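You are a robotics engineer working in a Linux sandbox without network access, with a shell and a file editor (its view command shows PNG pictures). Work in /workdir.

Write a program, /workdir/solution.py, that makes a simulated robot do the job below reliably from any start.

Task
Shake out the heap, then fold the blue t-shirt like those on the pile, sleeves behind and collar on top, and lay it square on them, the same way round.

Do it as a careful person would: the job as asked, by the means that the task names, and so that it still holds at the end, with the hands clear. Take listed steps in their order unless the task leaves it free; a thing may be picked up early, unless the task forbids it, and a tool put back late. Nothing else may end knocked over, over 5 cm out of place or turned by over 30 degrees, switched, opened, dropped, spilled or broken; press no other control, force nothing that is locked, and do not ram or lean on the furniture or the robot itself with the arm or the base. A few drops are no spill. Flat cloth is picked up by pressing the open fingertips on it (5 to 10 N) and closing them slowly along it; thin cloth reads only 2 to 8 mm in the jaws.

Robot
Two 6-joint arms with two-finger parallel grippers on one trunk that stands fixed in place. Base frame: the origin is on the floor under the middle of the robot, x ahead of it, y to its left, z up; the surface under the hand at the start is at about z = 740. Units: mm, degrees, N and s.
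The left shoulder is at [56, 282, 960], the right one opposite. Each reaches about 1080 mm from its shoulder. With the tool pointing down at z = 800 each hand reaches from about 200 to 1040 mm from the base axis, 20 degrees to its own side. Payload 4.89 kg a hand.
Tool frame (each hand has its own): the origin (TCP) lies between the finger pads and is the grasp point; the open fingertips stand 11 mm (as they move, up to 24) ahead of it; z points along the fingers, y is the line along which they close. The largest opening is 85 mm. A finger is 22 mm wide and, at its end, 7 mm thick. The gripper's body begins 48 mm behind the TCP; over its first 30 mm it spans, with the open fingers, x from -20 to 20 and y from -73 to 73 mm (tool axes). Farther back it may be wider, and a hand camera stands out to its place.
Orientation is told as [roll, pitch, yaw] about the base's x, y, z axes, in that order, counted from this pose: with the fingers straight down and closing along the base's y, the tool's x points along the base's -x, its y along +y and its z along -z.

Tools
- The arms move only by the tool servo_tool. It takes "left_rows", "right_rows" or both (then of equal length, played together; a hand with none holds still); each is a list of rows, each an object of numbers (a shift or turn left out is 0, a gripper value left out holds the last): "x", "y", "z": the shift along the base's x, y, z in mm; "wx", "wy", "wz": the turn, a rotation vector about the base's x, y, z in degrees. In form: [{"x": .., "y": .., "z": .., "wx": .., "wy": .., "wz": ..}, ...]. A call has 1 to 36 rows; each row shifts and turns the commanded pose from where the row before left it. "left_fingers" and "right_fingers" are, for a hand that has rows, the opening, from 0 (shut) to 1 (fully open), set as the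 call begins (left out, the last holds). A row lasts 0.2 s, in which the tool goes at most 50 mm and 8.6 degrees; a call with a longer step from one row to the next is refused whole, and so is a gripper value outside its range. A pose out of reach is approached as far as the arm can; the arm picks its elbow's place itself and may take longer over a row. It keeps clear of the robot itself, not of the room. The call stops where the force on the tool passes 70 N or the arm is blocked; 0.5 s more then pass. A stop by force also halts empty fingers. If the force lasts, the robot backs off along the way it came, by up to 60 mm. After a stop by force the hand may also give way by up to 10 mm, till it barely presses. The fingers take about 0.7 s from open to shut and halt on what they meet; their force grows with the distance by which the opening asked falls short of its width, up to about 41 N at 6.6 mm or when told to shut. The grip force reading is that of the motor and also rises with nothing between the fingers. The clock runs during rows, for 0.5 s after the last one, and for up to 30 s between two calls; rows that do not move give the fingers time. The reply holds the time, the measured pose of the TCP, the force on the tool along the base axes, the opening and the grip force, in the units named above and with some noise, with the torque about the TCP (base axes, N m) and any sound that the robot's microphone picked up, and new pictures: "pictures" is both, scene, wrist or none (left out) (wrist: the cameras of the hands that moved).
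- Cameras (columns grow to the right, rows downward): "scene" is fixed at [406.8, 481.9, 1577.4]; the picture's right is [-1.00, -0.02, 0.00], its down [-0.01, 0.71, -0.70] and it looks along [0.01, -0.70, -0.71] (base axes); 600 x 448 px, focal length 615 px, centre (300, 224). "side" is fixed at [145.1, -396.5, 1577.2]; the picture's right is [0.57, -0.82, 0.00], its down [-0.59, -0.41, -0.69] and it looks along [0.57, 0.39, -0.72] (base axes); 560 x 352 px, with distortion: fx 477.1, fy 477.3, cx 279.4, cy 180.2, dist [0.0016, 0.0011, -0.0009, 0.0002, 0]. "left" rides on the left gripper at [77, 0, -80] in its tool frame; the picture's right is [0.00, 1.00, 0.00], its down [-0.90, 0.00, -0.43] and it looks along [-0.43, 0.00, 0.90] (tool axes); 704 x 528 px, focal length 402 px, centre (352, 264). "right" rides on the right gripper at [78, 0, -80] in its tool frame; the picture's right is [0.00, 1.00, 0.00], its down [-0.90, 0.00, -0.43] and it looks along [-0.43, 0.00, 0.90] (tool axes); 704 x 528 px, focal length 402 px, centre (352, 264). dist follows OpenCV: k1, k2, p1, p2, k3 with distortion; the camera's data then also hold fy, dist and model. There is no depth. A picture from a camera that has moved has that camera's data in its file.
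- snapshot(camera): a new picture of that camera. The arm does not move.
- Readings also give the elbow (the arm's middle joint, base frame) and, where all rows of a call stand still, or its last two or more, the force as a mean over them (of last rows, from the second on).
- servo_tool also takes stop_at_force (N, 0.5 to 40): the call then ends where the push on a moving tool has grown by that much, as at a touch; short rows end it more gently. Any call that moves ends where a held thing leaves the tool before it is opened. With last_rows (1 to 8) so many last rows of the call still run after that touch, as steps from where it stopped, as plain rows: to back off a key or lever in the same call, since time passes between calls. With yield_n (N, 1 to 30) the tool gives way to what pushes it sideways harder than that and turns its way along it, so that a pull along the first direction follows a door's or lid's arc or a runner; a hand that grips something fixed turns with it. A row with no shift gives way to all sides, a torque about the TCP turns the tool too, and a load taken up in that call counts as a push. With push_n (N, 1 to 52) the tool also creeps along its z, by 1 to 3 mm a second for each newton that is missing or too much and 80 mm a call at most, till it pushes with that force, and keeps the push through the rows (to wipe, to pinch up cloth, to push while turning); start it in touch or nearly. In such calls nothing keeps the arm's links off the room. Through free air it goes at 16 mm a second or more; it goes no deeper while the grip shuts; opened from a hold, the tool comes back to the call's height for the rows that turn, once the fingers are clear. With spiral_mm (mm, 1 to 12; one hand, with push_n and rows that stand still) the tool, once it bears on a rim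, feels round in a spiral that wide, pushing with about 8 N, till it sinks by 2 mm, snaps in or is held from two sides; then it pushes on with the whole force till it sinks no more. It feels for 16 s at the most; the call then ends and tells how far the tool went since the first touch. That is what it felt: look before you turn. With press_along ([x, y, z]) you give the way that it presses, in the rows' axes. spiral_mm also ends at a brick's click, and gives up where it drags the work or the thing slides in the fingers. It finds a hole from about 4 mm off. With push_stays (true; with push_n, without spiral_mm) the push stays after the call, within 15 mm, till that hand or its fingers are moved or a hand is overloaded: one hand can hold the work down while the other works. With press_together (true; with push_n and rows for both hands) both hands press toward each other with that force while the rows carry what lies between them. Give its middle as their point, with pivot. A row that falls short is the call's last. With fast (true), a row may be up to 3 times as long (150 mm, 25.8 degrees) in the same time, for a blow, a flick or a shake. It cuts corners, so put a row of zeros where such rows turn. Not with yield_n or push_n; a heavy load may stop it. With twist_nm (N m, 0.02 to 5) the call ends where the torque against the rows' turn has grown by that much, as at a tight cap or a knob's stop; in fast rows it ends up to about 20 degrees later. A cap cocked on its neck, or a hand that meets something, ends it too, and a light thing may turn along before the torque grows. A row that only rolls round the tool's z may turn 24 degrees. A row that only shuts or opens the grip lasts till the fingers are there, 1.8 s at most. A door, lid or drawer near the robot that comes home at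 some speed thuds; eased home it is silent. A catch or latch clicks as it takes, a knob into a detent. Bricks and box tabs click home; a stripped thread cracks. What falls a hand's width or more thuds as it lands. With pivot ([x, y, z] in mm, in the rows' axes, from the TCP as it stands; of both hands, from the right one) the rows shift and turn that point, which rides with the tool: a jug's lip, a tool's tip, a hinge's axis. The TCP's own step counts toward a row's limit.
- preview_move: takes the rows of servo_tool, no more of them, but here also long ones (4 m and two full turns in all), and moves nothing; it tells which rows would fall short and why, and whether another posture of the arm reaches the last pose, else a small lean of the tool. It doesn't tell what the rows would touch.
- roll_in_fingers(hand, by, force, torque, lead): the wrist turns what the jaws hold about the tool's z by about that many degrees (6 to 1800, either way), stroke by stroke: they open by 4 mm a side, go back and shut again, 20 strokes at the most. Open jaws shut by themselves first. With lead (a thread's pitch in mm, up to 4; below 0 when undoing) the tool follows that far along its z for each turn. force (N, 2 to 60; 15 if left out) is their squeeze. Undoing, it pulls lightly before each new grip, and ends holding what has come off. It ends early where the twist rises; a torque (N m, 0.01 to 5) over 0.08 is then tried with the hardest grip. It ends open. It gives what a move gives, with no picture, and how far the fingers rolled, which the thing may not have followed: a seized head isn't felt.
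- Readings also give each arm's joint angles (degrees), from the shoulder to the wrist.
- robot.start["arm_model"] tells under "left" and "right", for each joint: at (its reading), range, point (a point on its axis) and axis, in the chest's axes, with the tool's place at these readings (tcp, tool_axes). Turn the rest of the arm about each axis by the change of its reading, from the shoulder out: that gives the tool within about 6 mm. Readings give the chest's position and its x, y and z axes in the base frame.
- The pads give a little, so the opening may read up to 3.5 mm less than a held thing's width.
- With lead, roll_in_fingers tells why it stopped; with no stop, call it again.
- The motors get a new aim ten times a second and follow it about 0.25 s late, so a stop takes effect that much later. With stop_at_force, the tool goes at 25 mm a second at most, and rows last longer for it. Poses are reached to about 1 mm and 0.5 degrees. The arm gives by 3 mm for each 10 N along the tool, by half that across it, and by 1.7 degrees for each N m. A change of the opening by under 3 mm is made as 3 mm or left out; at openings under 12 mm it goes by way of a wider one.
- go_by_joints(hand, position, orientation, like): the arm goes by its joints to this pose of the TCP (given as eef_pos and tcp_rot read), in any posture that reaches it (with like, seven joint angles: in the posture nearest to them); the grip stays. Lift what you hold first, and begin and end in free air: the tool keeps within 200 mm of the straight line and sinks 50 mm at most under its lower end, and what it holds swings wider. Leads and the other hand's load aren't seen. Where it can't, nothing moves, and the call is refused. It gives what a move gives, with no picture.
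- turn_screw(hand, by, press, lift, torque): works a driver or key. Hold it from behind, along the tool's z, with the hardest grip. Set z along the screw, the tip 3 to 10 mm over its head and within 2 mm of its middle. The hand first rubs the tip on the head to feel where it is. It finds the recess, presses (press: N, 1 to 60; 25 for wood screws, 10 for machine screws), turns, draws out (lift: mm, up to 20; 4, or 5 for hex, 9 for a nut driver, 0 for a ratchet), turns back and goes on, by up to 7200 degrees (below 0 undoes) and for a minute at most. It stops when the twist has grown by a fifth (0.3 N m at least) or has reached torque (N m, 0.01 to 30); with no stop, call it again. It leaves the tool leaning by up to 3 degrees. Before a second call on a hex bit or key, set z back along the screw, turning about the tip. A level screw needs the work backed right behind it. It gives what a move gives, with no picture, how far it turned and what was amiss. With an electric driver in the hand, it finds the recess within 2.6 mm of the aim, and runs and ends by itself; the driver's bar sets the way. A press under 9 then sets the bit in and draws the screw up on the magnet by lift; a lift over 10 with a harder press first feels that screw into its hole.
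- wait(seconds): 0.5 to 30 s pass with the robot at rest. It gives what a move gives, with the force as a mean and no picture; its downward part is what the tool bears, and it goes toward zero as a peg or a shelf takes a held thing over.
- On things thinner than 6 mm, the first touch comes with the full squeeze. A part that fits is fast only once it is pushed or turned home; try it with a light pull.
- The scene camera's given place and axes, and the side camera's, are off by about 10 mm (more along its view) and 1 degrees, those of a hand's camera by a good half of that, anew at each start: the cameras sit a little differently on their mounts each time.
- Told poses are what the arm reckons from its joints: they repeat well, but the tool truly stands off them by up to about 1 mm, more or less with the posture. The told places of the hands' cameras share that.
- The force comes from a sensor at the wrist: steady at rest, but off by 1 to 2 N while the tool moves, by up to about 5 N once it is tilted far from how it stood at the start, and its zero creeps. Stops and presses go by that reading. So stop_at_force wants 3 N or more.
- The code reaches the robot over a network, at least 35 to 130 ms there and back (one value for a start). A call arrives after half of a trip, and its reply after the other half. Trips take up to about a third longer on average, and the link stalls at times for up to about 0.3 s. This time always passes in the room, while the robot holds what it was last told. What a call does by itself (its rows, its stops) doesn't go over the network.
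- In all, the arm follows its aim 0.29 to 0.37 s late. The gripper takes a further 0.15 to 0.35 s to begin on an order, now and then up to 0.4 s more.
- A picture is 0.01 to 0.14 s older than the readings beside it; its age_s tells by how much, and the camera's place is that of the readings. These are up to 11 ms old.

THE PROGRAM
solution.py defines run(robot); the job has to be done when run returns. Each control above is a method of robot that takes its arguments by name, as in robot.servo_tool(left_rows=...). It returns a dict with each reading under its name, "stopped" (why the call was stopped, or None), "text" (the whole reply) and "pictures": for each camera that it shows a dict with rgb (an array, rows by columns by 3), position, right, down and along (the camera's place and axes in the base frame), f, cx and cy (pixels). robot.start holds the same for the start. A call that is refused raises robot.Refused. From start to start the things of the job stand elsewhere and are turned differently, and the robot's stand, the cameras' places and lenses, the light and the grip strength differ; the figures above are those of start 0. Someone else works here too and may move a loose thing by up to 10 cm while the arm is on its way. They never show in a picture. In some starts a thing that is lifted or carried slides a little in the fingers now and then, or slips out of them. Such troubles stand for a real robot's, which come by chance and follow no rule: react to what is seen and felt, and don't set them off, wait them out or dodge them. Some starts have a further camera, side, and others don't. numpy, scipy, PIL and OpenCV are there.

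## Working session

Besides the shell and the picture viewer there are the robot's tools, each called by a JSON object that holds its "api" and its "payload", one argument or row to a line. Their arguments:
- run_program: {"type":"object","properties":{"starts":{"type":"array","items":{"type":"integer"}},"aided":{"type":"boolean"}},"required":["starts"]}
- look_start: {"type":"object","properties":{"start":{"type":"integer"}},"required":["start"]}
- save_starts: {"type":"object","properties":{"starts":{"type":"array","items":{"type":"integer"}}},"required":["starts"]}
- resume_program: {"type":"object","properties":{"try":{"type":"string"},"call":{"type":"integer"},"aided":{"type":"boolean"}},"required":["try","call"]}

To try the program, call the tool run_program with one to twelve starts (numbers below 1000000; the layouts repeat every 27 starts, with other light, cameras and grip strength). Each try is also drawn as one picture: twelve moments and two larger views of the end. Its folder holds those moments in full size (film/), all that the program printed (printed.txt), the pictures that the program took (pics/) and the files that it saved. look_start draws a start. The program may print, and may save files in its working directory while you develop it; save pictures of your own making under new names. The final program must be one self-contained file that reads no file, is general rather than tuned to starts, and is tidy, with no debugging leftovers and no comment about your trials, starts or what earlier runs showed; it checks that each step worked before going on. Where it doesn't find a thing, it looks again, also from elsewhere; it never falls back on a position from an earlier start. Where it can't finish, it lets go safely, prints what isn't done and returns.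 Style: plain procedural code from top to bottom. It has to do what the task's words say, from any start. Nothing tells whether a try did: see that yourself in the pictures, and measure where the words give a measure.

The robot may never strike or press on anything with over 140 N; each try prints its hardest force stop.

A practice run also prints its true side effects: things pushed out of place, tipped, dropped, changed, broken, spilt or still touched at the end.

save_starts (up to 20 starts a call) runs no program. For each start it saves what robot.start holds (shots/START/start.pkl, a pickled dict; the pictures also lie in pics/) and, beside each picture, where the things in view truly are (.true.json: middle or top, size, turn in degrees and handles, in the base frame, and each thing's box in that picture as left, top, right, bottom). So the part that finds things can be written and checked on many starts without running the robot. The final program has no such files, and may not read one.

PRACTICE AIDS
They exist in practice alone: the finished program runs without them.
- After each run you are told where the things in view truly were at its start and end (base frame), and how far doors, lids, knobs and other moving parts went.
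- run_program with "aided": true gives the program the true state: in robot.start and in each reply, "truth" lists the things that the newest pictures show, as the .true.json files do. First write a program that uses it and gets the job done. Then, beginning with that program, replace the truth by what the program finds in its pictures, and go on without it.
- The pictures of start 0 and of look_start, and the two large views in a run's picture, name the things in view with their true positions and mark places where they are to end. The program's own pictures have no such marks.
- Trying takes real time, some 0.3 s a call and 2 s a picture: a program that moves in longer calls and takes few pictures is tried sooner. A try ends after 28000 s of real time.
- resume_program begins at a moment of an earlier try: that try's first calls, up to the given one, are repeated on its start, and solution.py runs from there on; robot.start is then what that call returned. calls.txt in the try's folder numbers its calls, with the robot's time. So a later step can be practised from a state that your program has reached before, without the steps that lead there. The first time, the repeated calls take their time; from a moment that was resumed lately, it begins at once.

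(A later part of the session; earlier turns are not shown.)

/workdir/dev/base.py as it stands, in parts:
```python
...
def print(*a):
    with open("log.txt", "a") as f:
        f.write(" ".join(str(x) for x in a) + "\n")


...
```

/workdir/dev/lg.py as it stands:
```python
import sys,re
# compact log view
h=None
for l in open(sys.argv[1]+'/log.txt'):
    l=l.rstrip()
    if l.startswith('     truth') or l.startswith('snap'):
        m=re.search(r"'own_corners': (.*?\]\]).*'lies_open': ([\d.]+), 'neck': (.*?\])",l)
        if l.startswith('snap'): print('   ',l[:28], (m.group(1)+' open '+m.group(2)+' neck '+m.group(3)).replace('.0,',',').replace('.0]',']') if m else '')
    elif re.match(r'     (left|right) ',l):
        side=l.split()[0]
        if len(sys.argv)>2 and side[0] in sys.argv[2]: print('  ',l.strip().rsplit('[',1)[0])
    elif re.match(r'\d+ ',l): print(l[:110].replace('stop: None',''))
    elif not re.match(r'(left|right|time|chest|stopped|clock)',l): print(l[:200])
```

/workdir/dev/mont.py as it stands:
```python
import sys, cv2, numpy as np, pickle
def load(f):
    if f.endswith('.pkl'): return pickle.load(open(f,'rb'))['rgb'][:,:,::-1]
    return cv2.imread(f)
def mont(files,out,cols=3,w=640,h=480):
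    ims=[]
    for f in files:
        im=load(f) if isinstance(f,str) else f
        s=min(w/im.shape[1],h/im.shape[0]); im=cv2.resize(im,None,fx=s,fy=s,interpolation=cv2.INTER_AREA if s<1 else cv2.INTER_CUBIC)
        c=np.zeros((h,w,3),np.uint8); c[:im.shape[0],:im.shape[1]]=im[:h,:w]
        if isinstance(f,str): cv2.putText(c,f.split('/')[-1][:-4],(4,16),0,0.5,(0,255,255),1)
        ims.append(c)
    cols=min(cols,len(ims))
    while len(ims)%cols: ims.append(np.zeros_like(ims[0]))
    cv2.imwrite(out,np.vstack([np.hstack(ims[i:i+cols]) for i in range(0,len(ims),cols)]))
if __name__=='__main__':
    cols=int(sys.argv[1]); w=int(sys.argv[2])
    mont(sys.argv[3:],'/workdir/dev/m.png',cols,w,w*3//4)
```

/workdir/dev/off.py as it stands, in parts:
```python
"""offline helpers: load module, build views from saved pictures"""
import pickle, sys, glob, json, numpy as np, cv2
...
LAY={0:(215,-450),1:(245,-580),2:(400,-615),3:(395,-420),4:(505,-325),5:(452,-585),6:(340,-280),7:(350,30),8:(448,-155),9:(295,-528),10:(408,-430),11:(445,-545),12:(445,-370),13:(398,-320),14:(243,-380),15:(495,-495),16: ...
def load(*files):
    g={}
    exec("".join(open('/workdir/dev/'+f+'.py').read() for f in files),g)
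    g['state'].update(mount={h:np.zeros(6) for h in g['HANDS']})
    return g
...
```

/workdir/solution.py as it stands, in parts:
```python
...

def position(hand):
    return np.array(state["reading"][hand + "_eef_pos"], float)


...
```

```bash
cd /workdir/dev; cat > t2.py <<'E'
from off import *
g=load('motion'); X,Y,Z=g['X'],g['Y'],g['Z']
for z in (767,800,870,1080,1130,1235,1300):
    out=[]
    for lean in (0,10,20,30,40,55,70,85):
        r=500
        while g['posture']('left',np.array([60+r,420,z]),g['tool'](0,lean,X))[0]<798: r+=1
        out.append((lean,r))
    print(z,out)
for lean in (0,10,20,30,40):
    r=600
    while g['posture']('left',np.array([60+r,420,772]),g['tool'](0,lean,X))[0]>270 and r>100: r-=1
    print('near',lean,r)
E
python3 t2.py; python3 lg.py ../runs/030_start10 lr | head -40;  python3 lg.py ../runs/031_start10 | grep snap; grep -l "push_n=25" e*.py | head -3; cat $(grep -l "25" e*.py | xargs grep -l "push_n" | head -2)
```

```text
767 [(0, 907), (10, 949), (20, 985), (30, 1016), (40, 1038), (55, 1054), (70, 1045), (85, 1013)]
800 [(0, 904), (10, 947), (20, 985), (30, 1016), (40, 1040), (55, 1058), (70, 1053), (85, 1024)]
870 [(0, 894), (10, 938), (20, 979), (30, 1013), (40, 1041), (55, 1064), (70, 1065), (85, 1042)]
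1080 [(0, 823), (10, 873), (20, 922), (30, 966), (40, 1004), (55, 1045), (70, 1064), (85, 1058)]
1130 [(0, 795), (10, 848), (20, 899), (30, 946), (40, 987), (55, 1032), (70, 1055), (85, 1054)]
1235 [(0, 721), (10, 778), (20, 835), (30, 889), (40, 937), (55, 994), (70, 1027), (85, 1035)]
1300 [(0, 660), (10, 722), (20, 784), (30, 843), (40, 896), (55, 961), (70, 1001), (85, 1016)]
near 0 388
near 10 432
near 20 471
near 30 502
near 40 522
1 <module>/run/move t=126.2 real=2 
   left [479.9, 330.5, 1000.3] [-0.1, -0.1, 0.1] F [-0.3, 0.0, 0.5] w 85.1 0.1 
   right [719.9, 101.0, 1001.0] [-0.2, 0.0, -0.1] F [0.8, 0.2, 0.4] w 85.1 0.0 
2 run/pinch/move t=128.6 real=4 
   left [511.5, 247.2, 796.5] [0.1, 0.2, 0.1] F [-0.2, 0.3, 0.2] w 56.4 0.1 
   right [708.3, 249.4, 796.4] [4.8, -4.4, -0.3] F [0.8, 0.4, -0.2] w 56.4 0.0 
3 run/pinch/move t=131.0 real=15 stop: stopped in row 2 (left hand): the force on the tool changed by as much 
   left [512.2, 247.0, 764.0] [-0.1, 0.1, 0.1] F [-0.6, 1.2, 2.4] w 56.4 0.3 
   right [708.2, 249.4, 796.3] [4.8, -4.4, -0.2] F [0.9, 0.5, 0.0] w 56.4 0.1 
     text stopped in row 2 (left hand): the force on the tool changed by as much as was asked; the commanded pose now lies on the row's line, as far along as the tool got
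4 run/pinch/move t=133.2 real=31 stop: stopped in row 2 (right hand): the force on the tool changed by as much
   left [511.8, 247.3, 764.3] [-0.2, 0.0, 0.2] F [0.5, 0.4, 1.5] w 56.4 0.4 
   right [708.5, 249.2, 767.5] [4.7, -4.4, -0.2] F [1.0, 0.4, 1.8] w 56.4 0.5 
     text stopped in row 2 (right hand): the force on the tool changed by as much as was asked; the commanded pose now lies on the row's line, as far along as the tool got
5 run/pinch/set_fingers t=136.4 real=56 
   left [512.5, 247.3, 767.7] [-0.5, -0.3, 0.1] F [0.2, -0.5, 12.1] w 4.8 43.0 
   right [709.1, 249.4, 768.4] [4.6, -4.5, -0.3] F [1.0, -1.6, 12.0] w 4.4 42.5 
6 run/mv/move t=142.8 real=100 
   left [499.9, -334.5, 774.5] [11.3, -4.1, 0.3] F [0.4, 3.2, 4.1] w 5.3 42.7 
   right [699.8, -334.1, 772.9] [15.6, 1.8, 0.2] F [1.2, 1.7, 6.2] w 4.4 43.2 
    snap scene None [([[559.0, - 
7 run/let_go/set_fingers t=145.6 real=122 
   left [500.5, -333.9, 774.9] [11.3, -4.0, 0.3] F [0.3, 1.0, -0.4] w 22.1 0.0 
   right [700.1, -334.3, 774.1] [15.9, 1.7, 0.2] F [1.1, -0.5, -0.4] w 22.3 0.1 
8 let_go/shift/move t=146.7 real=129 
   left [499.4, -349.9, 817.4] [7.3, -5.9, 0.6] F [-0.5, 0.7, 0.0] w 22.1 0.2 
   right [699.7, -350.0, 816.1] [15.3, 2.2, 0.1] F [0.7, -0.1, -0.5] w 22.3 0.1 
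9 run/park/move t=151.1 real=136 
   left [479.4, 200.9, 1250.3] [-0.3, -0.4, 0.3] F [0.4, -0.1, -0.3] w 22.1 0.0 
   right [480.9, -199.5, 1249.9] [-0.3, -0.3, -0.2] F [0.7, -0.1, -0.8] w 22.3 0.1 
10 run/park/set_fingers t=153.0 real=138 
   left [479.6, 200.5, 1250.4] [-0.2, -0.4, 0.3] F [0.0, 0.5, 0.0] w 85.1 0.2 
   right [480.6, -199.4, 1249.9] [-0.1, -0.1, -0.2] F [0.9, -0.3, 0.0] w 85.1 0.1 
    snap left a_l [([[558.0, -36 
    snap right a_r [([[558.0, -3 
    snap scene None [([[561.0, - 
    snap scene None [([[476.0, - 
    snap scene None [([[762.0, - 
    snap side None [([[754.0, -5 
    snap scene None [([[855.0, - 
    snap left a_l [([[855.0, -45 
    snap right a_r [([[855.0, -4 
e12.py
def tr(tag):
    print(tag, [(t["centre"], t["yaw"], t["tilt"], t["size"]) for t in S["truth"] if "folded" in t["name"]])
def run(robot):
    begin(robot)
    V = rpy(0, 0, 0)
    go("right", [450, -350, 1100], V)
    go("left", *aim([530, 500, 1300], [530, 500, 700]))
    snap("left"); tr("a")
    go("left", *aim([380, 380, 1150], [600, 560, 700]))
    snap("left")
    go("left", *aim([520, 150, 1000], [560, 600, 700], (0, 1, 0.3)))
    snap("left")
    go("left", *aim([230, 480, 1000], [600, 520, 700], (1, 0, 0.3)))
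    snap("left")
    go("left", [530, 508, 900], V, f=0.5)
    go("left", [530, 508, 815], V)
    go("left", [530, 508, 770], V, stop_at_force=5)
    note(robot.servo_tool(left_rows=[dict(y=-10.0)] * 6, push_n=10), "drag10")
    snap("scene"); tr("b")
    note(robot.servo_tool(left_rows=[dict(y=-10.0)] * 6, push_n=25), "drag25")
    snap("scene"); tr("c")
    note(robot.servo_tool(left_rows=[dict(wz=5.0)] * 3, push_n=25), "turn25")
    snap("scene"); tr("d")
    go("left", pos("left") + [0, 0, 100], None)
    go("left", *aim([530, 450, 1300], [530, 450, 700]), f=1.0)
    snap("left"); tr("e")
```

```bash
cd /workdir/dev; grep -A2 -E "^(10|11|12) " ../runs/027_start10/log.txt | cut -c1-250; sed -n '/^12 /,/^13 /p' ../runs/027_start10/log.txt | cut -c1-300; cat > t2.py <<'E'
from off import *
g=load('motion'); X,Y,Z=g['X'],g['Y'],g['Z']
print(g['posture']('right',np.array([471.8,-349.8,773]),g['tool'](-90,40,X))[:2])
p=pickle.load(open('/workdir/shots/3/start.pkl','rb'))
for j in p['arm_model']['left']['joints'] if isinstance(p['arm_model']['left'],dict) and 'joints' in p['arm_model']['left'] else [p['arm_model']['left']]: print(j)
E
python3 t2.py
```

```text
10 lay t=84.9 real=191 stop: None
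     left [464.5, 159.2, 770.2] [40.6, 0.0, -90.3] F [2.0, -0.7, 6.4] w 4.4 42.8 [24.5, 40.5, 0.0, 142.8, 221.3, 105.5, -71.1]
     right [471.8, -350.0, 773.1] [40.4, 0.0, -90.0] F [1.7, 1.8, -0.3] w 3.2 42.9 [-15.1, 46.4, 0.0, 157.2, 243.0, 80.2, 78.4]
--
11  t=86.9 real=205 stop: None
     left [464.3, 159.2, 770.4] [40.6, 0.2, -90.3] F [0.9, 1.2, 1.7] w 21.6 0.1 [24.6, 40.4, 0.0, 142.7, 221.1, 105.7, -71.1]
     right [471.8, -349.8, 773.1] [40.4, 0.1, -90.0] F [1.6, 0.0, -0.2] w 21.2 0.1 [-15.1, 46.4, 0.0, 157.2, 243.0, 80.2, 78.4]
--
12  t=87.9 real=209 stop: None
     left [449.2, 159.5, 781.3] [40.2, -0.1, -89.9] F [1.1, 1.1, 1.7] w 21.6 0.1 [25.7, 37.5, 0.0, 144.8, 219.5, 106.3, -69.7]
     right [471.8, -349.8, 773.1] [40.4, 0.1, -90.0] F [1.6, -0.1, -0.6] w 21.2 0.0 [-15.1, 46.4, 0.0, 157.2, 243.0, 80.2, 78.4]
12  t=87.9 real=209 stop: None
     left [449.2, 159.5, 781.3] [40.2, -0.1, -89.9] F [1.1, 1.1, 1.7] w 21.6 0.1 [25.7, 37.5, 0.0, 144.8, 219.5, 106.3, -69.7]
     right [471.8, -349.8, 773.1] [40.4, 0.1, -90.0] F [1.6, -0.1, -0.6] w 21.2 0.0 [-15.1, 46.4, 0.0, 157.2, 243.0, 80.2, 78.4]
     truth {'name': 'blue t-shirt', 'centre': [641.0, -72.0, 746.0], 'corners': [[465.0, 219.0, 754.0], [532.0, -390.0, 742.0], [976.0, -208.0, 752.0], [783.0, 199.0, 749.0]], 'top_z': 776.0, 'own_corners': [[577.0, 260.0, 742.0], [786.0, 121.0, 748.0], [961.0, -229.0, 742.0], [666.0, -226.0, 746.0]
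13 park t=91.9 real=216 stop: None
(np.float64(164.91258462604645), np.float64(78.42594439876625))
{'at': [-9.53, 20.65, 0.0, 83.13, 103.8, 89.93, -9.52], 'range': [[-170.0, 170.0], [-95.0, 112.0], [0.0, 0.0], [2.0, 164.0], [-66.0, 273.0], [-170.0, 170.0], [-175.0, 175.0]], 'point': [[60.0, 420.0, 0.0], [82.8, 283.9, 0.0], [82.8, 283.9, 0.0], [209.0, 437.9, 397.7], [584.4, 500.9, 304.3], [605.5, 375.7, 304.3], [704.1, 392.1, 204.4]], 'axis': [[0.0, 0.0, -1.0], [-0.1655, 0.9862, 0.0], [0.0, 0.0, 0.0], [-0.1655, 0.9862, 0.0], [0.1655, -0.9862, 0.0], [0.9862, 0.1655, 0.0004], [-0.0006, 0.0012, 1.0]], 'slides': [False, False, False, False, False, False, False], 'tcp': [704.2, 391.9, 62.3], 'tool_axes': [[-1.0, -0.0001, -0.0006], [-0.0001, 1.0, -0.0012], [0.0006, -0.0012, -1.0]]}
```

```bash
cd /workdir/dev; mkdir -p old; mv e*.py old/; cp motion.py old/motion_old.py; cat > motion.py <<'E'
"""Shake out a t-shirt, fold it like those on the pile and lay it square on them.

The shirt is hung from a sleeve, shaken and caught at its lowest corner, laid out, and taken up along
the line of its first fold. Laid face down, it gets its other side and its hem folded in. The package
is then hung from its folded edge and laid face up on the pile. Where both hands cannot reach the
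pile, the pile is drawn nearer first and pushed back to its place afterwards.
"""
import cv2
import numpy as np
from scipy import ndimage
from scipy.optimize import least_squares
from scipy.spatial.transform import Rotation

HANDS = ("left", "right")
SHOULDER = {"left": np.array([60.0, 420.0]), "right": np.array([60.0, -420.0])}
X, Y = np.eye(2)
UP = np.array([0.0, 0.0, 1.0])
DOWN = np.diag([-1.0, 1.0, -1.0])
MIRROR = np.diag([1.0, -1.0, 1.0])
CAMERA_AT = np.array([77.0, 0.0, -80.0])
STILL = {"x": 0.0}
TABLE = 740.0
PILE_TOP = TABLE + 39
CELL = 2.0
GRID = np.arange(0, 1400, CELL), np.arange(-900, 1400, CELL)

state = {}


class Trouble(Exception):
    """A step did not come out as planned."""


class Missed(Trouble):
    """A grasp failed and left the cloth as it was, so the step can be tried again."""


# ---------------------------------------------------------------- geometry

def length(v):
    return np.linalg.norm(v, axis=-1)


def unit(v):
    return v / length(v)


def heading(v):
    return np.degrees(np.arctan2(v[1], v[0]))


def toward(degrees):
    return np.array([np.cos(np.radians(degrees)), np.sin(np.radians(degrees))])


def left_of(v):
    return np.array([-v[1], v[0]])


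def at(spot, z):
    return np.array([spot[0], spot[1], z], float)


def turn(axis, degrees):
    return Rotation.from_rotvec(np.asarray(axis, float) * degrees, degrees=True).as_matrix()


def tool(yaw, lean=0.0, way=X):
    """Fingers down with this yaw, then leaned so that they point along a level direction."""
    return turn(at(-left_of(way), 0), lean) @ turn(UP, yaw) @ DOWN


def position(hand):
    return np.array(state["reading"][hand + "_eef_pos"], float)


def attitude(hand):
    return Rotation.from_euler("xyz", state["reading"][hand + "_tcp_rot"], degrees=True).as_matrix() @ DOWN


def opening(hand):
    return state["reading"][hand + "_gripper_width"]


# ---------------------------------------------------------------- arms

def posture(hand, p, R):
    """For a tool pose: the distance from shoulder to wrist, and the arm's links as line segments."""
    flip = MIRROR if hand == "right" else np.eye(3)
    p, R = flip @ p, flip @ R @ flip
    along, shoulder = R[:, 2], at(SHOULDER["left"], 960)
    wrist = p - 242 * along
    w = wrist - shoulder
    out = np.sqrt(max(w[0] ** 2 + w[1] ** 2 - 134 ** 2, 1.0))
    swing = np.arctan2(w[1], w[0]) + np.arctan2(134, out)
    ahead, side = np.array([[np.cos(swing), np.sin(swing), 0], [-np.sin(swing), np.cos(swing), 0]])
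    link = unit((along @ ahead) * UP - along[2] * ahead)
    out, up = out - 100 * (link @ ahead), w[2] - 100 * link[2]
    span = np.hypot(out, up)
    bend = np.arccos(np.clip((span ** 2 - 425 ** 2 - 392 ** 2) / (2 * 425 * 392), -1, 1))
    lift = np.arctan2(out, up) - np.arctan2(392 * np.sin(bend), 425 + 392 * np.cos(bend))
    knuckle = wrist - 100 * link
    forearm = knuckle + 127 * side
    elbow = shoulder + 425 * (np.sin(lift) * ahead + np.cos(lift) * UP) - 7 * side
    lens = p + R @ CAMERA_AT
    links = np.array([[p - 60 * along, wrist - 15 * along], [wrist, knuckle - 15 * link],
                      [knuckle, forearm + 15 * side], [forearm, elbow], [elbow, elbow - 130 * side],
                      [elbow - 130 * side, shoulder - 138 * side], [lens, lens]])
    return span, links @ flip


def gaps(one, other):
    """Distances between the links of two arms."""
    share = np.linspace(0, 1, 12)[:, None, None]
    points = (one[:, 0] * (1 - share) + one[:, 1] * share)[:, :, None] - other[:, 0]
    way = other[:, 1] - other[:, 0]
    foot = np.clip((points * way).sum(-1) / ((way * way).sum(-1) + 1e-9), 0, 1)
    return length(points - foot[..., None] * way).min(0).ravel()


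def overreach(span, links):
    """By how many mm an arm is too stretched, too folded, or too near the table and the walls."""
    ends = links.reshape(-1, 3)
    return np.maximum([span - 798, 215 - span, TABLE + 45 - ends[:, 2].min(),
                       *(ends[:, :2].max(0) + 75 - state["far corner"])], 0)


def strain(poses):
    """By how many mm {hand: pose} breaks the limits of reach and room; a hand left out stands still."""
    arms = {h: posture(h, *(poses[h] if h in poses else (position(h), attitude(h)))) for h in HANDS}
    return np.concatenate([overreach(*arms[h]) for h in poses] +
                          [np.maximum(114 - gaps(arms["left"][1], arms["right"][1]), 0)])


def ease(poses, guess=None):
    """Lean the tools as little as will bring the poses within reach and clear of each other."""
    def leaned(leans):
        return {h: (p, turn(at(lean, 0), 1) @ R) for (h, (p, R)), lean in zip(poses.items(), leans.reshape(-1, 2))}

    leans = np.zeros(2 * len(poses))
    if strain(poses).any():
        leans = least_squares(lambda v: np.concatenate([0.25 * v, strain(leaned(v))]),
                              leans if guess is None else guess, x_scale=10.0, ftol=1e-3, max_nfev=20).x
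    return leaned(leans), leans


def difference(a, b):
    return b[0] - a[0], Rotation.from_matrix(b[1] @ a[1].T).as_rotvec(degrees=True)


def pieces(a, b, step, angle):
    """In how many steps of this size the hands get from poses a to poses b."""
    return max(1, *(int(np.ceil(max(length(np.array(difference(a[h], b[h]))) / [step, angle]))) for h in b))


def servo(**arguments):
    state["reading"] = state["robot"].servo_tool(**arguments)
    return state["reading"]["stopped"]


def move(stops, step=45.0, fingers=None, rest=0, **options):
    """Go through a list of {hand: (position, attitude)}. Tells whether a touch ended the move."""
    wanted = last = {h: (position(h), attitude(h)) for h in stops[0]}
    rows, leans = {h: [] for h in last}, None
    for goal in stops:
        way = {h: difference(wanted[h], goal[h]) for h in goal}
        for share in np.linspace(0, 1, pieces(wanted, goal, 130, 30) + 1)[1:]:
            poses, leans = ease({h: (p + share * way[h][0], turn(way[h][1], share) @ R)
                                 for h, (p, R) in wanted.items()}, leans)
            count = pieces(last, poses, step, 8)
            for h in poses:
                row = np.concatenate(difference(last[h], poses[h])) / count
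                rows[h] += [dict(zip(("x", "y", "z", "wx", "wy", "wz"), row.tolist()))] * count
            last = poses
        wanted = goal
    for h in rows:
        rows[h] += [STILL] * rest
        if fingers is not None:
            options[h + "_fingers"] = fingers / 85
    for first in range(0, max(map(len, rows.values())), 36):
        stopped = servo(**{h + "_rows": rows[h][first:first + 36] for h in rows}, **options)
        if stopped and "changed by as much" in stopped:
            return True
        if stopped:
            raise Trouble(stopped)
    if max(length(position(h) - last[h][0]) for h in last) > 25:
        raise Trouble("a hand fell short of its goal")
    return False


def shift(hands, offset, **options):
    return move([{h: (position(h) + offset, attitude(h)) for h in hands}], **options)


def set_fingers(hands, width, **options):
    servo(**{h + "_rows": [STILL] * 2 for h in hands}, **{h + "_fingers": width / 85 for h in hands}, **options)


def touch_down(hand, force=4):
    if not shift([hand], (TABLE - position(hand)[2]) * UP, stop_at_force=force):
        raise Trouble("the fingers found no surface")


def shake(hands, depth, times):
    rows = [{"z": -depth}, STILL, {"z": depth}, STILL] * times
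    stopped = servo(**{h + "_rows": rows for h in hands}, fast=True)
    if stopped:
        raise Trouble(stopped)


def let_go(hands, away, width=22):
    """Open a little, slip out of the cloth, and rise clear of it."""
    set_fingers(hands, width)
    shift(hands, at(away, 45), step=25)
    shift(hands, 90 * UP)


E
cat > see.py <<'E'
# ---------------------------------------------------------------- pictures

def take(hand):
    """A picture of a hand's camera, with the parts of it that the robot itself does not cover."""
    picture = state["robot"].snapshot(camera=hand)["pictures"][hand]
    view = {"hand": hand, "rgb": cv2.GaussianBlur(picture["rgb"].astype(np.float32), (0, 0), 0.7),
            "eye": np.array(picture["position"]), "axes": np.stack([picture[k] for k in ("right", "down", "along")], 1),
            "f": picture["f"], "centre": np.array([picture["cx"], picture["cy"]]) - 0.5}
    free = np.zeros(view["rgb"].shape[:2], np.uint8)
    free[3:305, 3:-3] = 1
    free[305:-3, 250:440] = opening(hand) > 80
    for arm in HANDS:
        links = posture(arm, position(arm), attitude(arm))[1]
        for k in range(3, 6) if arm == hand else range(7):
            pixels, depths = project(view, np.linspace(*links[k], 12))
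            for pixel, depth in zip(pixels[depths > 120], depths[depths > 120]):
                cv2.circle(free, tuple(map(int, pixel)), int(view["f"] * (55 if k in (0, 6) else 85) / depth), 0, -1)
    view["free"] = free
    return view


def camera(view):
    """Where the camera stood and how, with its mount's error taken out."""
    error = state["mount"][view["hand"]]
    return view["eye"] + view["axes"] @ error[:3], view["axes"] @ turn(error[3:], 1)


def project(view, points):
    eye, axes = camera(view)
    local = (points - eye) @ axes
    return view["centre"] + view["f"] * local[..., :2] / np.maximum(local[..., 2:], 1), local[..., 2]


def sample(view, points):
    """The colours that a view shows at a grid of points, and which of the points it shows."""
    pixels = project(view, points)[0].astype(np.float32)
    colours = cv2.remap(view["rgb"], pixels, None, cv2.INTER_LINEAR) + 3
    return colours / state["white"][view["hand"]], cv2.remap(view["free"], pixels, None, cv2.INTER_NEAREST) > 0


def blueness(colours):
    return (colours[..., 2] - colours[..., 0]) / (colours[..., 2] + colours[..., 0])


def white_of(views):
    """The table's colour in one camera: the commonest tint among the bright pixels."""
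    pixels = np.concatenate([view["rgb"][view["free"] > 0][::7] for view in views]) + 3
    pixels = pixels[pixels[:, 1] >= np.percentile(pixels[:, 1], 60)]
    tints = blueness(pixels)
    counts, bins = np.histogram(tints, 60, (-0.15, 0.15))
    return np.median(pixels[abs(tints - bins[ndimage.uniform_filter1d(counts, 3).argmax()]) < 0.012], 0)


def spots_of(cells):
    return np.array([GRID[0][0], GRID[1][0]]) + CELL * np.asarray(cells, float)


def cells_of(spots):
    return np.rint((spots - spots_of([0, 0])) / CELL).astype(np.int32)


def top_view(views, z):
    """The plane at height z, each cell from the view that looks down on it most steeply, and the cells seen."""
    points = np.dstack([*np.meshgrid(*GRID, indexing="ij"), np.full((len(GRID[0]), len(GRID[1])), z)])
    colours, best = np.ones(points.shape, np.float32), np.full(points.shape[:2], 1.6)
    for view in views:
        shown, seen = sample(view, points)
        slant = np.hypot(GRID[0][:, None] - view["eye"][0], GRID[1] - view["eye"][1]) / (view["eye"][2] - z)
        better = seen & (slant < best)
        colours[better], best[better] = shown[better], slant[better]
    return colours, best < 1.6


def grown(mask, radius):
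    """A mask widened by this radius, or narrowed where it is below zero."""
    disc = cv2.getStructuringElement(cv2.MORPH_ELLIPSE, (2 * int(abs(radius) / CELL) + 1,) * 2)
    return (cv2.dilate if radius > 0 else cv2.erode)(mask.astype(np.uint8), disc) > 0


def patches(mask, least=0.0):
    """The connected parts of a mask that cover at least this many square mm, largest first."""
    _, labels, stats, _ = cv2.connectedComponentsWithStats(mask.astype(np.uint8), connectivity=4)
    areas = stats[1:, cv2.CC_STAT_AREA] * CELL ** 2
    return [labels == k + 1 for k in np.argsort(-areas)[:4] if areas[k] >= least]


def filled(outline):
    mask = np.zeros((len(GRID[0]), len(GRID[1])), np.uint8)
    return cv2.fillPoly(mask, [cells_of(outline)[:, ::-1].copy()], 1) > 0


def outline_of(mask):
    """The border of a patch, counter-clockwise, as points 2 mm apart."""
    contour = cv2.findContours(mask.astype(np.uint8), cv2.RETR_EXTERNAL, cv2.CHAIN_APPROX_NONE)[0][0]
    points = ndimage.gaussian_filter1d(spots_of(contour[:, 0, ::-1]), 1.2, axis=0, mode="wrap")
    if cv2.contourArea(points.astype(np.float32), oriented=True) < 0:
        points = points[::-1]
    points = np.vstack([points, points[:1]])
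    run = np.concatenate([[0], np.cumsum(length(np.diff(points, axis=0)))])
    return np.stack([np.interp(np.arange(0, run[-1], 2.0), run, points[:, k]) for k in range(2)], 1)


def vantage(hand, spot, height, yaw):
    """A pose from which the hand's camera looks down on a spot, as steeply as the arm can."""
    home = SHOULDER[hand] * [1, 0.7] + 360 * X
    upright = tool(yaw)
    sight = upright @ unit(np.array([-0.17, 0.0, 1.0]))
    for share in np.linspace(0, 1, 41):
        eye = at(spot + share * (home - spot), TABLE + height)
        R = Rotation.align_vectors([at(spot, TABLE) - eye], [sight])[0].as_matrix() @ upright
        if not overreach(*posture(hand, eye - R @ CAMERA_AT, R)).any():
            break
    return eye - R @ CAMERA_AT, R


def look(spots, height=600, yaw=-90):
    """Pictures from above of {hand: spot}."""
    move([{h: vantage(h, spot, height, yaw) for h, spot in spots.items()}], fingers=85, rest=1)
    return [take(h) for h in spots]


# ---------------------------------------------------------------- the table

def rough_table(views):
    """The table top's front, right, back and left edge, to a centimetre or two."""
    colours, seen = top_view(views, TABLE)
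    colours = cv2.blur(colours, (3, 3))
    pale = seen & (abs(blueness(colours)) < 0.04) & (colours[..., 1] > 0.3)
    top = patches(grown(grown(pale, -10), 10), 2e5)
    if not top:
        raise Trouble("no table is in sight")
    return np.array([axis[top[0].sum(1 - k) * CELL > 60][[0, -1]] for k, axis in enumerate(GRID)]).T.ravel()


def edge_pixels(view, edges, side):
    """Where a view from over the table shows one of its edges: a step in tint at the walls, else in brightness."""
    axis, outward = side % 2, 1 if side > 1 else -1
    steps, stations = np.arange(-32, 32, 0.5), np.arange(edges[1 - axis] + 40, edges[3 - axis] - 40, 3.0)
    points = np.full((len(stations), len(steps), 3), TABLE)
    points[..., axis], points[..., 1 - axis] = edges[side] + outward * steps, stations[:, None]
    colours, seen = sample(view, points)
    colours = cv2.GaussianBlur(colours, (0, 0), 2)
    change = np.gradient(blueness(colours) / 0.004 if side > 1 else -colours[..., 1] / 0.012, axis=1)
    index, found = np.arange(len(stations)), change[:, 16:-16].argmax(1) + 16
    bare = np.maximum.accumulate(abs(blueness(colours)), axis=1)[index, found - 14] < 0.08
    good = seen.all(1) & bare & (change[index, found] > 1) & ((view["eye"][axis] - edges[side]) * outward < 0)
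    return project(view, points[index, found][good][::4])[0]


def fit_table(views, edges):
    """Fit the table's edges, and the errors of both cameras' mounts, to the edges in all views."""
    marks = [(view, side, edge_pixels(view, edges, side)) for view in views for side in range(4)]

    def misfit(guess):
        state["mount"] = {"left": guess[:6], "right": guess[6:12]}
        misses = [guess[:12] / np.tile([5, 5, 5, 0.5, 0.5, 0.5], 2), (guess[12:16] - edges) / 30, guess[16:]]
        for view, side, pixels in marks:
            if len(pixels) > 4:
                eye, axes = camera(view)
                ways = np.insert((pixels - view["centre"]) / view["f"], 2, 1, axis=1) @ axes.T
                depths = (TABLE - eye[2]) / ways[:, 2]
                spots = (eye + ways * depths[:, None]) @ turn(UP, guess[16])
                misses.append((spots[:, side % 2] - guess[12 + side]) * view["f"] / depths)
        return np.concatenate(misses)

    start = np.concatenate([state["mount"]["left"], state["mount"]["right"], edges, [0]])
    best = least_squares(misfit, start, loss="soft_l1", x_scale="jac", max_nfev=25).x
    misfit(best)
    return best[12:16]


def survey_table():
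    """Find the table, and use its edges to calibrate the hands' cameras."""
    views = []
    for lean in (0, 22):
        move([{"left": (np.array([380.0, 330, 1400]), tool(0, lean, Y)),
               "right": (np.array([380.0, -170, 1400]), tool(0, lean / 2, Y))}], fingers=85, rest=1)
        views += [take(h) for h in HANDS]
    state["white"] = {h: white_of([view for view in views if view["hand"] == h]) for h in HANDS}
    edges = rough_table(views)
    state["far corner"] = edges[2:]
    spots = {"left": edges[:2] + [200, 780], "right": edges[:2] + [200, 150]}
    for height, yaw in ((620, 80), (330, 110), (330, 20), (330, -110), (620, -80)):
        views += look(spots, height, yaw)
    edges = fit_table(views, fit_table(views, edges))
    state["near corner"], state["far corner"] = edges[:2], edges[2:]
    return views


E
cat > dbg.py <<'E'
# ---- development only
import time, pickle, inspect
T0 = time.time()
def log(*a):
    with open("log.txt", "a") as f:
        f.write(" ".join(str(np.round(x, 1).tolist() if isinstance(x, (np.ndarray, float)) else x) for x in a) + "\n")
def where():
    return "/".join(f.function for f in inspect.stack(0)[2:7][::-1] if not f.function.startswith("<"))
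def shirt_truth(r):
    return [(t["own_corners"], t["neck"], t["top_z"], t["corners"]) if "own_corners" in t else (t["centre"], t["yaw"]) for t in r.get("truth") or [] if "shirt" in t["name"]]
def keep():
    return {k: v for k, v in state.items() if k not in ("robot", "reading", "map")}
class Logged:
    def __init__(s, robot):
        s.r = robot; s.n = 0; s.k = 0; s.start = robot.start; s.Refused = robot.Refused
    def note(s, r, tag):
        s.n += 1
        log("#%d" % s.n, tag, "t=%.1f real=%.0f" % (r["time_s"], time.time() - T0), "STOP " + r["stopped"][:90] if r.get("stopped") else "")
        for h in HANDS:
            log("    ", h, r[h + "_eef_pos"], r[h + "_tcp_rot"], "F", r[h + "_contact_force"], "w", r[h + "_gripper_width"], r[h + "_finger_force"], r[h + "_joint angles"])
        extra = [l for l in r.get("text", "").split("\n") if not l.startswith(("time_s", "left", "right", "chest", "stopped in row"))]
        if extra: log("     text", " | ".join(extra)[:400])
        return r
    def servo_tool(s, **a): return s.note(s.r.servo_tool(**a), where())
    def wait(s, **a): return s.note(s.r.wait(**a), where())
    def snapshot(s, camera):
        r = s.r.snapshot(camera=camera); s.n += 1; s.k += 1
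        name = "v_%03d_%s" % (s.k, camera)
        pickle.dump(dict(r["pictures"][camera], truth=r.get("truth"), where=where(), state=keep(), reading={k: v for k, v in state["reading"].items() if k != "pictures"}), open(name + ".pkl", "wb"))
        log("#%d" % s.n, "snap", name, where(), shirt_truth(r))
        return r
_run = run
def run(robot):
    _run(Logged(robot))
E
cat > x1.py <<'E'
def run(robot):
    state.clear()
    state.update(robot=robot, reading=robot.start, mount={h: np.zeros(6) for h in HANDS})
    state["far corner"] = np.array([1e4, 1e4])
    survey_table()
    log("table", state["near corner"], state["far corner"], state["mount"])
    c = state["near corner"]
    look({"left": c + [320, 960], "right": c + [240, 370]})
    look({"left": c + [320, 960], "right": c + [240, 370]}, 500, 0)
    set_fingers(HANDS, 0)
    set_fingers(HANDS, 22)
E
cat motion.py see.py x1.py dbg.py > ../solution.py
cat > fake.py <<'E'
"""Kinematic stand-in for dry runs of the motion code."""
import sys, numpy as np, os
from scipy.spatial.transform import Rotation as Rot
DOWN = np.diag([-1.0, 1.0, -1.0]); M = np.diag([1.0, -1, 1])
def roll(h, p, R):
    if h == "right": p, R = M @ p, M @ R @ M
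    a = R[:, 2]; w = p - 242 * a - [60, 420, 960]
    out = np.sqrt(max(w[0] ** 2 + w[1] ** 2 - 134 ** 2, 1)); sw = np.arctan2(w[1], w[0]) + np.arctan2(134, out)
    side = np.array([-np.sin(sw), np.cos(sw), 0]); link = np.cross(a, side); link /= np.linalg.norm(link)
    return np.degrees(np.arctan2(np.cross(link, R[:, 0]) @ a, -link @ R[:, 0])), np.degrees(np.arccos(a @ side))
class Fake:
    class Refused(Exception): pass
    def __init__(s, g, L=(600, 270, 1050), R=(600, -270, 1050), loud=False):
        s.p = {"left": np.array(L, float), "right": np.array(R, float)}; s.R = {h: DOWN.copy() for h in s.p}; s.w = {h: 85.0 for h in s.p}; s.t = 0; s.g = g; s.loud = loud
        s.start = s.read(); s.floor = 767; s.taut = 770
    def read(s, stopped=None):
        r = dict(time_s=s.t, stopped=stopped, text="", pictures={})
        for h in s.p:
            r[h + "_eef_pos"] = s.p[h].round(1).tolist(); r[h + "_tcp_rot"] = Rot.from_matrix(s.R[h] @ DOWN).as_euler("xyz", degrees=True).round(2).tolist()
            r[h + "_contact_force"] = [0, 0, 0]; r[h + "_gripper_width"] = s.w[h]; r[h + "_finger_force"] = 0
        return r
    def wait(s, seconds): s.t += seconds; return s.read()
    def servo_tool(s, **a):
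        import inspect
        n = max(len(a.get(h + "_rows", [])) for h in s.p); assert 1 <= n <= 36
        worst = np.array([0, 999, 999, 0, 0, 0, 0.]); stopped = None
        for h in s.p:
            if h + "_fingers" in a: s.w[h] = max(4, 85 * a[h + "_fingers"])
        for i in range(n):
            for h in s.p:
                if h + "_rows" in a:
                    r = a[h + "_rows"][i]; d = np.array([r.get(k, 0) for k in "xyz"]); w = np.array([r.get("w" + k, 0) for k in "xyz"])
                    k = 3 if a.get("fast") else 1
                    assert np.linalg.norm(d) <= 50 * k and np.linalg.norm(w) <= 8.6 * k
                    s.p[h] = s.p[h] + d; s.R[h] = Rot.from_rotvec(w, degrees=True).as_matrix() @ s.R[h]
                    if "stop_at_force" in a and d[2] < -5 and s.p[h][2] < s.floor: s.p[h][2] = s.floor; stopped = "changed by as much"
            if a.get("stop_at_force", 9) < 4 and np.linalg.norm(s.p["left"] - s.p["right"]) > s.taut:
                e = s.p["left"] - s.p["right"]; e *= (1 - s.taut / np.linalg.norm(e)) / 2; s.p["left"] -= e; s.p["right"] += e; stopped = "changed by as much"
            q = {h: s.g["posture"](h, s.p[h], s.R[h]) for h in s.p}; ro = {h: roll(h, s.p[h], s.R[h]) for h in s.p}
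            worst = np.array([max(worst[0], *(q[h][0] for h in q)), min(worst[1], *(q[h][0] for h in q)), min(worst[2], s.g["gaps"](q["left"][1], q["right"][1]).min()), max(worst[3], *(abs(ro[h][0]) for h in q)),
                              max(worst[4], *(abs(ro[h][1] - 90) for h in q)), max(worst[5], *(s.g["overreach"](*q[h])[3:].max() for h in q)), max(worst[6], *(s.g["overreach"](*q[h])[2] for h in q))])
            s.t += 0.2
            if stopped: break
        s.t += 0.5
        r = s.read(stopped)
        bad = [k for k, b in zip("far near gap roll flat wall low".split(), [worst[0] > 810, worst[1] < 185, worst[2] < 98, worst[3] > 170, worst[4] > 75, worst[5] > 12, worst[6] > 12]) if b]
        if bad or s.loud:
            print("  %5.1f n=%2d" % (s.t, n), "/".join(f.function for f in inspect.stack(0)[2:6][::-1]), worst.round().astype(int).tolist(), *(str(np.round(r[h + k]).astype(int).tolist()) for h in s.p for k in ("_eef_pos", "_tcp_rot")), *bad)
        return r
E
cat > t3.py <<'E'
from off import *
from fake import Fake
for s,c in LAY.items():
    g=load('motion','see','x1'); c=np.array(c,float)
    g['take']=lambda h:{'hand':h}; g['white_of']=lambda v:1; g['rough_table']=lambda v:np.r_[c,c+[700,1220]]; g['fit_table']=lambda v,e:e; g['log']=lambda *a:0
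    f=Fake(g); print(s); g['run'](f)
print(f.t)
E
time python3 t3.py
```

```text
0
1
2
3
4
5
6
7
8
9
10
11
12
13
14
15
16
17
18
19
20
21
23
25
26
27.09999999999995
real	0m3.507s
user	0m3.419s
sys	0m0.129s
```

{"api": "run_program", "payload": {
  "starts": [0,2,4,7,8,10,18,19,21,22,24,26],
  "aided": true
}}

```text
start 0: the program ran to its end; ended at 33 s after 29 calls; force stops 0; side effects: none; picture: runs/032_start0/film.png
truly, at the start (base frame, mm): blue t-shirt middle [502.0, -75.0, 784.0], its own corners (two of the hem, then the upper outer ends) [[410.0, -94.0, 744.0], [510.0, -54.0, 742.0], [437.0, -212.0, 752.0], [427.0, -23.0, 741.0]], the middle of its top edge [616.0, -94.0, 744.0], 12% lying open; folded blue t-shirt middle [530.0, 508.0, 769.0], turned -105.0 degrees; folded blue t-shirt middle [544.0, 514.0, 749.0], turned -107.0 degrees
truly, at the end (base frame, mm): blue t-shirt middle [502.0, -75.0, 784.0], its own corners (two of the hem, then the upper outer ends) [[410.0, -94.0, 744.0], [510.0, -54.0, 742.0], [437.0, -212.0, 752.0], [427.0, -23.0, 741.0]], the middle of its top edge [616.0, -94.0, 744.0], 12% lying open; folded blue t-shirt middle [530.0, 508.0, 769.0], turned -105.0 degrees; folded blue t-shirt middle [544.0, 514.0, 749.0], turned -107.0 degrees

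start 2: the program ran to its end; ended at 33 s after 29 calls; force stops 0; side effects: none; picture: runs/032_start2/film.png
truly, at the start (base frame, mm): blue t-shirt middle [673.0, -238.0, 784.0], its own corners (two of the hem, then the upper outer ends) [[581.0, -260.0, 745.0], [681.0, -218.0, 742.0], [611.0, -377.0, 752.0], [597.0, -188.0, 741.0]], the middle of its top edge [787.0, -255.0, 744.0], 12% lying open; folded blue t-shirt middle [709.0, 338.0, 769.0], turned -100.0 degrees; folded blue t-shirt middle [725.0, 340.0, 749.0], turned -103.0 degrees
truly, at the end (base frame, mm): blue t-shirt middle [673.0, -238.0, 784.0], its own corners (two of the hem, then the upper outer ends) [[581.0, -260.0, 745.0], [681.0, -218.0, 742.0], [611.0, -377.0, 752.0], [597.0, -188.0, 741.0]], the middle of its top edge [787.0, -255.0, 744.0], 12% lying open; folded blue t-shirt middle [709.0, 338.0, 769.0], turned -100.0 degrees; folded blue t-shirt middle [725.0, 340.0, 749.0], turned -103.0 degrees

start 4: the program ran to its end; ended at 35 s after 29 calls; force stops 0; side effects: none; picture: runs/032_start4/film.png
truly, at the start (base frame, mm): blue t-shirt middle [790.0, 67.0, 784.0], its own corners (two of the hem, then the upper outer ends) [[695.0, 62.0, 745.0], [801.0, 86.0, 742.0], [704.0, -58.0, 752.0], [724.0, 130.0, 741.0]], the middle of its top edge [899.0, 30.0, 744.0], 12% lying open
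truly, at the end (base frame, mm): blue t-shirt middle [790.0, 67.0, 784.0], its own corners (two of the hem, then the upper outer ends) [[695.0, 62.0, 745.0], [801.0, 86.0, 742.0], [704.0, -58.0, 752.0], [724.0, 130.0, 741.0]], the middle of its top edge [899.0, 30.0, 744.0], 12% lying open; folded blue t-shirt middle [791.0, 655.0, 769.0], turned -92.0 degrees; folded blue t-shirt middle [807.0, 656.0, 749.0], turned -95.0 degrees

start 7: the program ran to its end; ended at 33 s after 29 calls; force stops 0; side effects: none; picture: runs/032_start7/film.png
truly, at the start (base frame, mm): blue t-shirt middle [561.0, 463.0, 784.0], its own corners (two of the hem, then the upper outer ends) [[468.0, 480.0, 744.0], [576.0, 479.0, 742.0], [449.0, 360.0, 752.0], [511.0, 539.0, 741.0]], the middle of its top edge [659.0, 402.0, 744.0], 12% lying open
truly, at the end (base frame, mm): blue t-shirt middle [561.0, 463.0, 784.0], its own corners (two of the hem, then the upper outer ends) [[468.0, 480.0, 744.0], [576.0, 479.0, 742.0], [449.0, 360.0, 752.0], [511.0, 539.0, 741.0]], the middle of its top edge [659.0, 402.0, 744.0], 12% lying open; folded blue t-shirt middle [584.0, 997.0, 769.0], turned -94.0 degrees; folded blue t-shirt middle [600.0, 994.0, 749.0], turned -97.0 degrees

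start 8: the program ran to its end; ended at 33 s after 29 calls; force stops 0; side effects: none; picture: runs/032_start8/film.png
truly, at the start (base frame, mm): blue t-shirt middle [676.0, 295.0, 784.0], its own corners (two of the hem, then the upper outer ends) [[582.0, 300.0, 744.0], [689.0, 312.0, 742.0], [578.0, 179.0, 752.0], [616.0, 364.0, 741.0]], the middle of its top edge [781.0, 247.0, 744.0], 12% lying open
truly, at the end (base frame, mm): blue t-shirt middle [676.0, 295.0, 784.0], its own corners (two of the hem, then the upper outer ends) [[582.0, 300.0, 744.0], [689.0, 312.0, 742.0], [578.0, 179.0, 752.0], [616.0, 364.0, 741.0]], the middle of its top edge [781.0, 247.0, 744.0], 12% lying open; folded blue t-shirt middle [727.0, 800.0, 769.0], turned -97.0 degrees; folded blue t-shirt middle [743.0, 799.0, 749.0], turned -100.0 degrees

start 10: the program ran to its end; ended at 34 s after 29 calls; force stops 0; side effects: none; picture: runs/032_start10/film.png
truly, at the start (base frame, mm): blue t-shirt middle [670.0, -36.0, 784.0], its own corners (two of the hem, then the upper outer ends) [[577.0, -50.0, 744.0], [680.0, -16.0, 742.0], [598.0, -169.0, 752.0], [598.0, 20.0, 741.0]], the middle of its top edge [783.0, -61.0, 744.0], 12% lying open
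truly, at the end (base frame, mm): blue t-shirt middle [670.0, -36.0, 784.0], its own corners (two of the hem, then the upper outer ends) [[577.0, -50.0, 744.0], [680.0, -16.0, 742.0], [598.0, -169.0, 752.0], [598.0, 20.0, 741.0]], the middle of its top edge [783.0, -61.0, 744.0], 12% lying open; folded blue t-shirt middle [724.0, 529.0, 769.0], turned -94.0 degrees; folded blue t-shirt middle [740.0, 527.0, 749.0], turned -97.0 degrees

start 18: the program crashed; ended at 9 s after 7 calls; force stops 1, the hardest at 70 N; side effects: none; picture: runs/032_start18/film.png
truly, at the start (base frame, mm): blue t-shirt middle [769.0, -55.0, 784.0], its own corners (two of the hem, then the upper outer ends) [[677.0, -31.0, 745.0], [786.0, -40.0, 742.0], [649.0, -148.0, 752.0], [725.0, 25.0, 741.0]], the middle of its top edge [862.0, -123.0, 744.0], 12% lying open
truly, at the end (base frame, mm): blue t-shirt middle [769.0, -55.0, 784.0], its own corners (two of the hem, then the upper outer ends) [[677.0, -31.0, 745.0], [786.0, -40.0, 742.0], [649.0, -148.0, 752.0], [725.0, 25.0, 741.0]], the middle of its top edge [862.0, -123.0, 744.0], 12% lying open
Traceback (most recent call last):
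  File "solution.py", line 451, in run
    _run(Logged(robot))
    ~~~~^^^^^^^^^^^^^^^
  File "solution.py", line 411, in run
    survey_table()
    ~~~~~~~~~~~~^^
  File "solution.py", line 401, in survey_table
    views += look(spots, height, yaw)
             ~~~~^^^^^^^^^^^^^^^^^^^^
  File "solution.py", line 335, in look
    move([{h: vantage(h, spot, height, yaw) for h, spot in spots.items()}], fingers=85, rest=1)
    ~~~~^^^^^^^^^^^^^^^^^^^^^^^^^^^^^^^^^^^^^^^^^^^^^^^^^^^^^^^^^^^^^^^^^^^^^^^^^^^^^^^^^^^^^^^
  File "solution.py", line 185, in move
    raise Trouble(stopped)
<run_path>.Trouble: stopped in row 12 (left hand): the force on the tool passed its limit at 70 N (the readings are from after the stop); the commanded pose is now the measured one

start 19: the program ran to its end; ended at 34 s after 29 calls; force stops 0; side effects: none; picture: runs/032_start19/film.png
truly, at the start (base frame, mm): blue t-shirt middle [489.0, -88.0, 784.0], its own corners (two of the hem, then the upper outer ends) [[407.0, -134.0, 745.0], [491.0, -66.0, 742.0], [469.0, -238.0, 752.0], [402.0, -61.0, 741.0]], the middle of its top edge [604.0, -72.0, 744.0], 12% lying open; folded blue t-shirt middle [543.0, 438.0, 769.0], turned -99.0 degrees; folded blue t-shirt middle [559.0, 439.0, 749.0], turned -102.0 degrees
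truly, at the end (base frame, mm): blue t-shirt middle [489.0, -88.0, 784.0], its own corners (two of the hem, then the upper outer ends) [[407.0, -134.0, 745.0], [491.0, -66.0, 742.0], [469.0, -238.0, 752.0], [402.0, -61.0, 741.0]], the middle of its top edge [604.0, -72.0, 744.0], 12% lying open; folded blue t-shirt middle [543.0, 438.0, 769.0], turned -99.0 degrees; folded blue t-shirt middle [559.0, 439.0, 749.0], turned -102.0 degrees

start 21: the program ran to its end; ended at 34 s after 29 calls; force stops 0; side effects: none; picture: runs/032_start21/film.png
truly, at the start (base frame, mm): blue t-shirt middle [494.0, -195.0, 784.0], its own corners (two of the hem, then the upper outer ends) [[403.0, -221.0, 744.0], [501.0, -174.0, 742.0], [439.0, -337.0, 752.0], [415.0, -149.0, 741.0]], the middle of its top edge [609.0, -206.0, 744.0], 12% lying open; folded blue t-shirt middle [533.0, 332.0, 769.0], turned -84.0 degrees; folded blue t-shirt middle [547.0, 344.0, 749.0], turned -86.0 degrees
truly, at the end (base frame, mm): blue t-shirt middle [494.0, -195.0, 784.0], its own corners (two of the hem, then the upper outer ends) [[403.0, -221.0, 744.0], [501.0, -174.0, 742.0], [439.0, -337.0, 752.0], [415.0, -149.0, 741.0]], the middle of its top edge [609.0, -206.0, 744.0], 12% lying open; folded blue t-shirt middle [533.0, 332.0, 769.0], turned -84.0 degrees; folded blue t-shirt middle [547.0, 344.0, 749.0], turned -86.0 degrees

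start 22: the program ran to its end; ended at 35 s after 29 calls; force stops 0; side effects: none; picture: runs/032_start22/film.png
truly, at the start (base frame, mm): blue t-shirt middle [511.0, -23.0, 784.0], its own corners (two of the hem, then the upper outer ends) [[418.0, -5.0, 744.0], [527.0, -8.0, 742.0], [399.0, -125.0, 752.0], [462.0, 54.0, 741.0]], the middle of its top edge [609.0, -84.0, 744.0], 12% lying open; folded blue t-shirt middle [412.0, 550.0, 769.0], turned -89.0 degrees; folded blue t-shirt middle [429.0, 554.0, 749.0], turned -92.0 degrees
truly, at the end (base frame, mm): blue t-shirt middle [511.0, -23.0, 784.0], its own corners (two of the hem, then the upper outer ends) [[418.0, -5.0, 744.0], [527.0, -8.0, 742.0], [399.0, -125.0, 752.0], [462.0, 54.0, 741.0]], the middle of its top edge [609.0, -84.0, 744.0], 12% lying open; folded blue t-shirt middle [412.0, 550.0, 769.0], turned -89.0 degrees; folded blue t-shirt middle [429.0, 554.0, 749.0], turned -92.0 degrees

start 24: the program ran to its end; ended at 36 s after 29 calls; force stops 0; side effects: none; picture: runs/032_start24/film.png
truly, at the start (base frame, mm): blue t-shirt middle [585.0, 36.0, 784.0], its own corners (two of the hem, then the upper outer ends) [[492.0, 50.0, 744.0], [600.0, 52.0, 742.0], [477.0, -70.0, 752.0], [533.0, 110.0, 741.0]], the middle of its top edge [686.0, -21.0, 744.0], 12% lying open
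truly, at the end (base frame, mm): blue t-shirt middle [585.0, 36.0, 784.0], its own corners (two of the hem, then the upper outer ends) [[492.0, 50.0, 744.0], [600.0, 52.0, 742.0], [477.0, -70.0, 752.0], [533.0, 110.0, 741.0]], the middle of its top edge [686.0, -21.0, 744.0], 12% lying open; folded blue t-shirt middle [546.0, 522.0, 769.0], turned -83.0 degrees; folded blue t-shirt middle [560.0, 536.0, 749.0], turned -85.0 degrees

start 26: the program ran to its end; ended at 33 s after 29 calls; force stops 0; side effects: none; picture: runs/032_start26/film.png
truly, at the start (base frame, mm): blue t-shirt middle [566.0, 408.0, 784.0], its own corners (two of the hem, then the upper outer ends) [[471.0, 407.0, 744.0], [578.0, 427.0, 742.0], [477.0, 286.0, 752.0], [502.0, 473.0, 741.0]], the middle of its top edge [675.0, 368.0, 744.0], 12% lying open
truly, at the end (base frame, mm): blue t-shirt middle [566.0, 408.0, 784.0], its own corners (two of the hem, then the upper outer ends) [[471.0, 407.0, 744.0], [578.0, 427.0, 742.0], [477.0, 286.0, 752.0], [502.0, 473.0, 741.0]], the middle of its top edge [675.0, 368.0, 744.0], 12% lying open; folded blue t-shirt middle [563.0, 943.0, 769.0], turned -90.0 degrees; folded blue t-shirt middle [580.0, 946.0, 749.0], turned -92.0 degrees
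```

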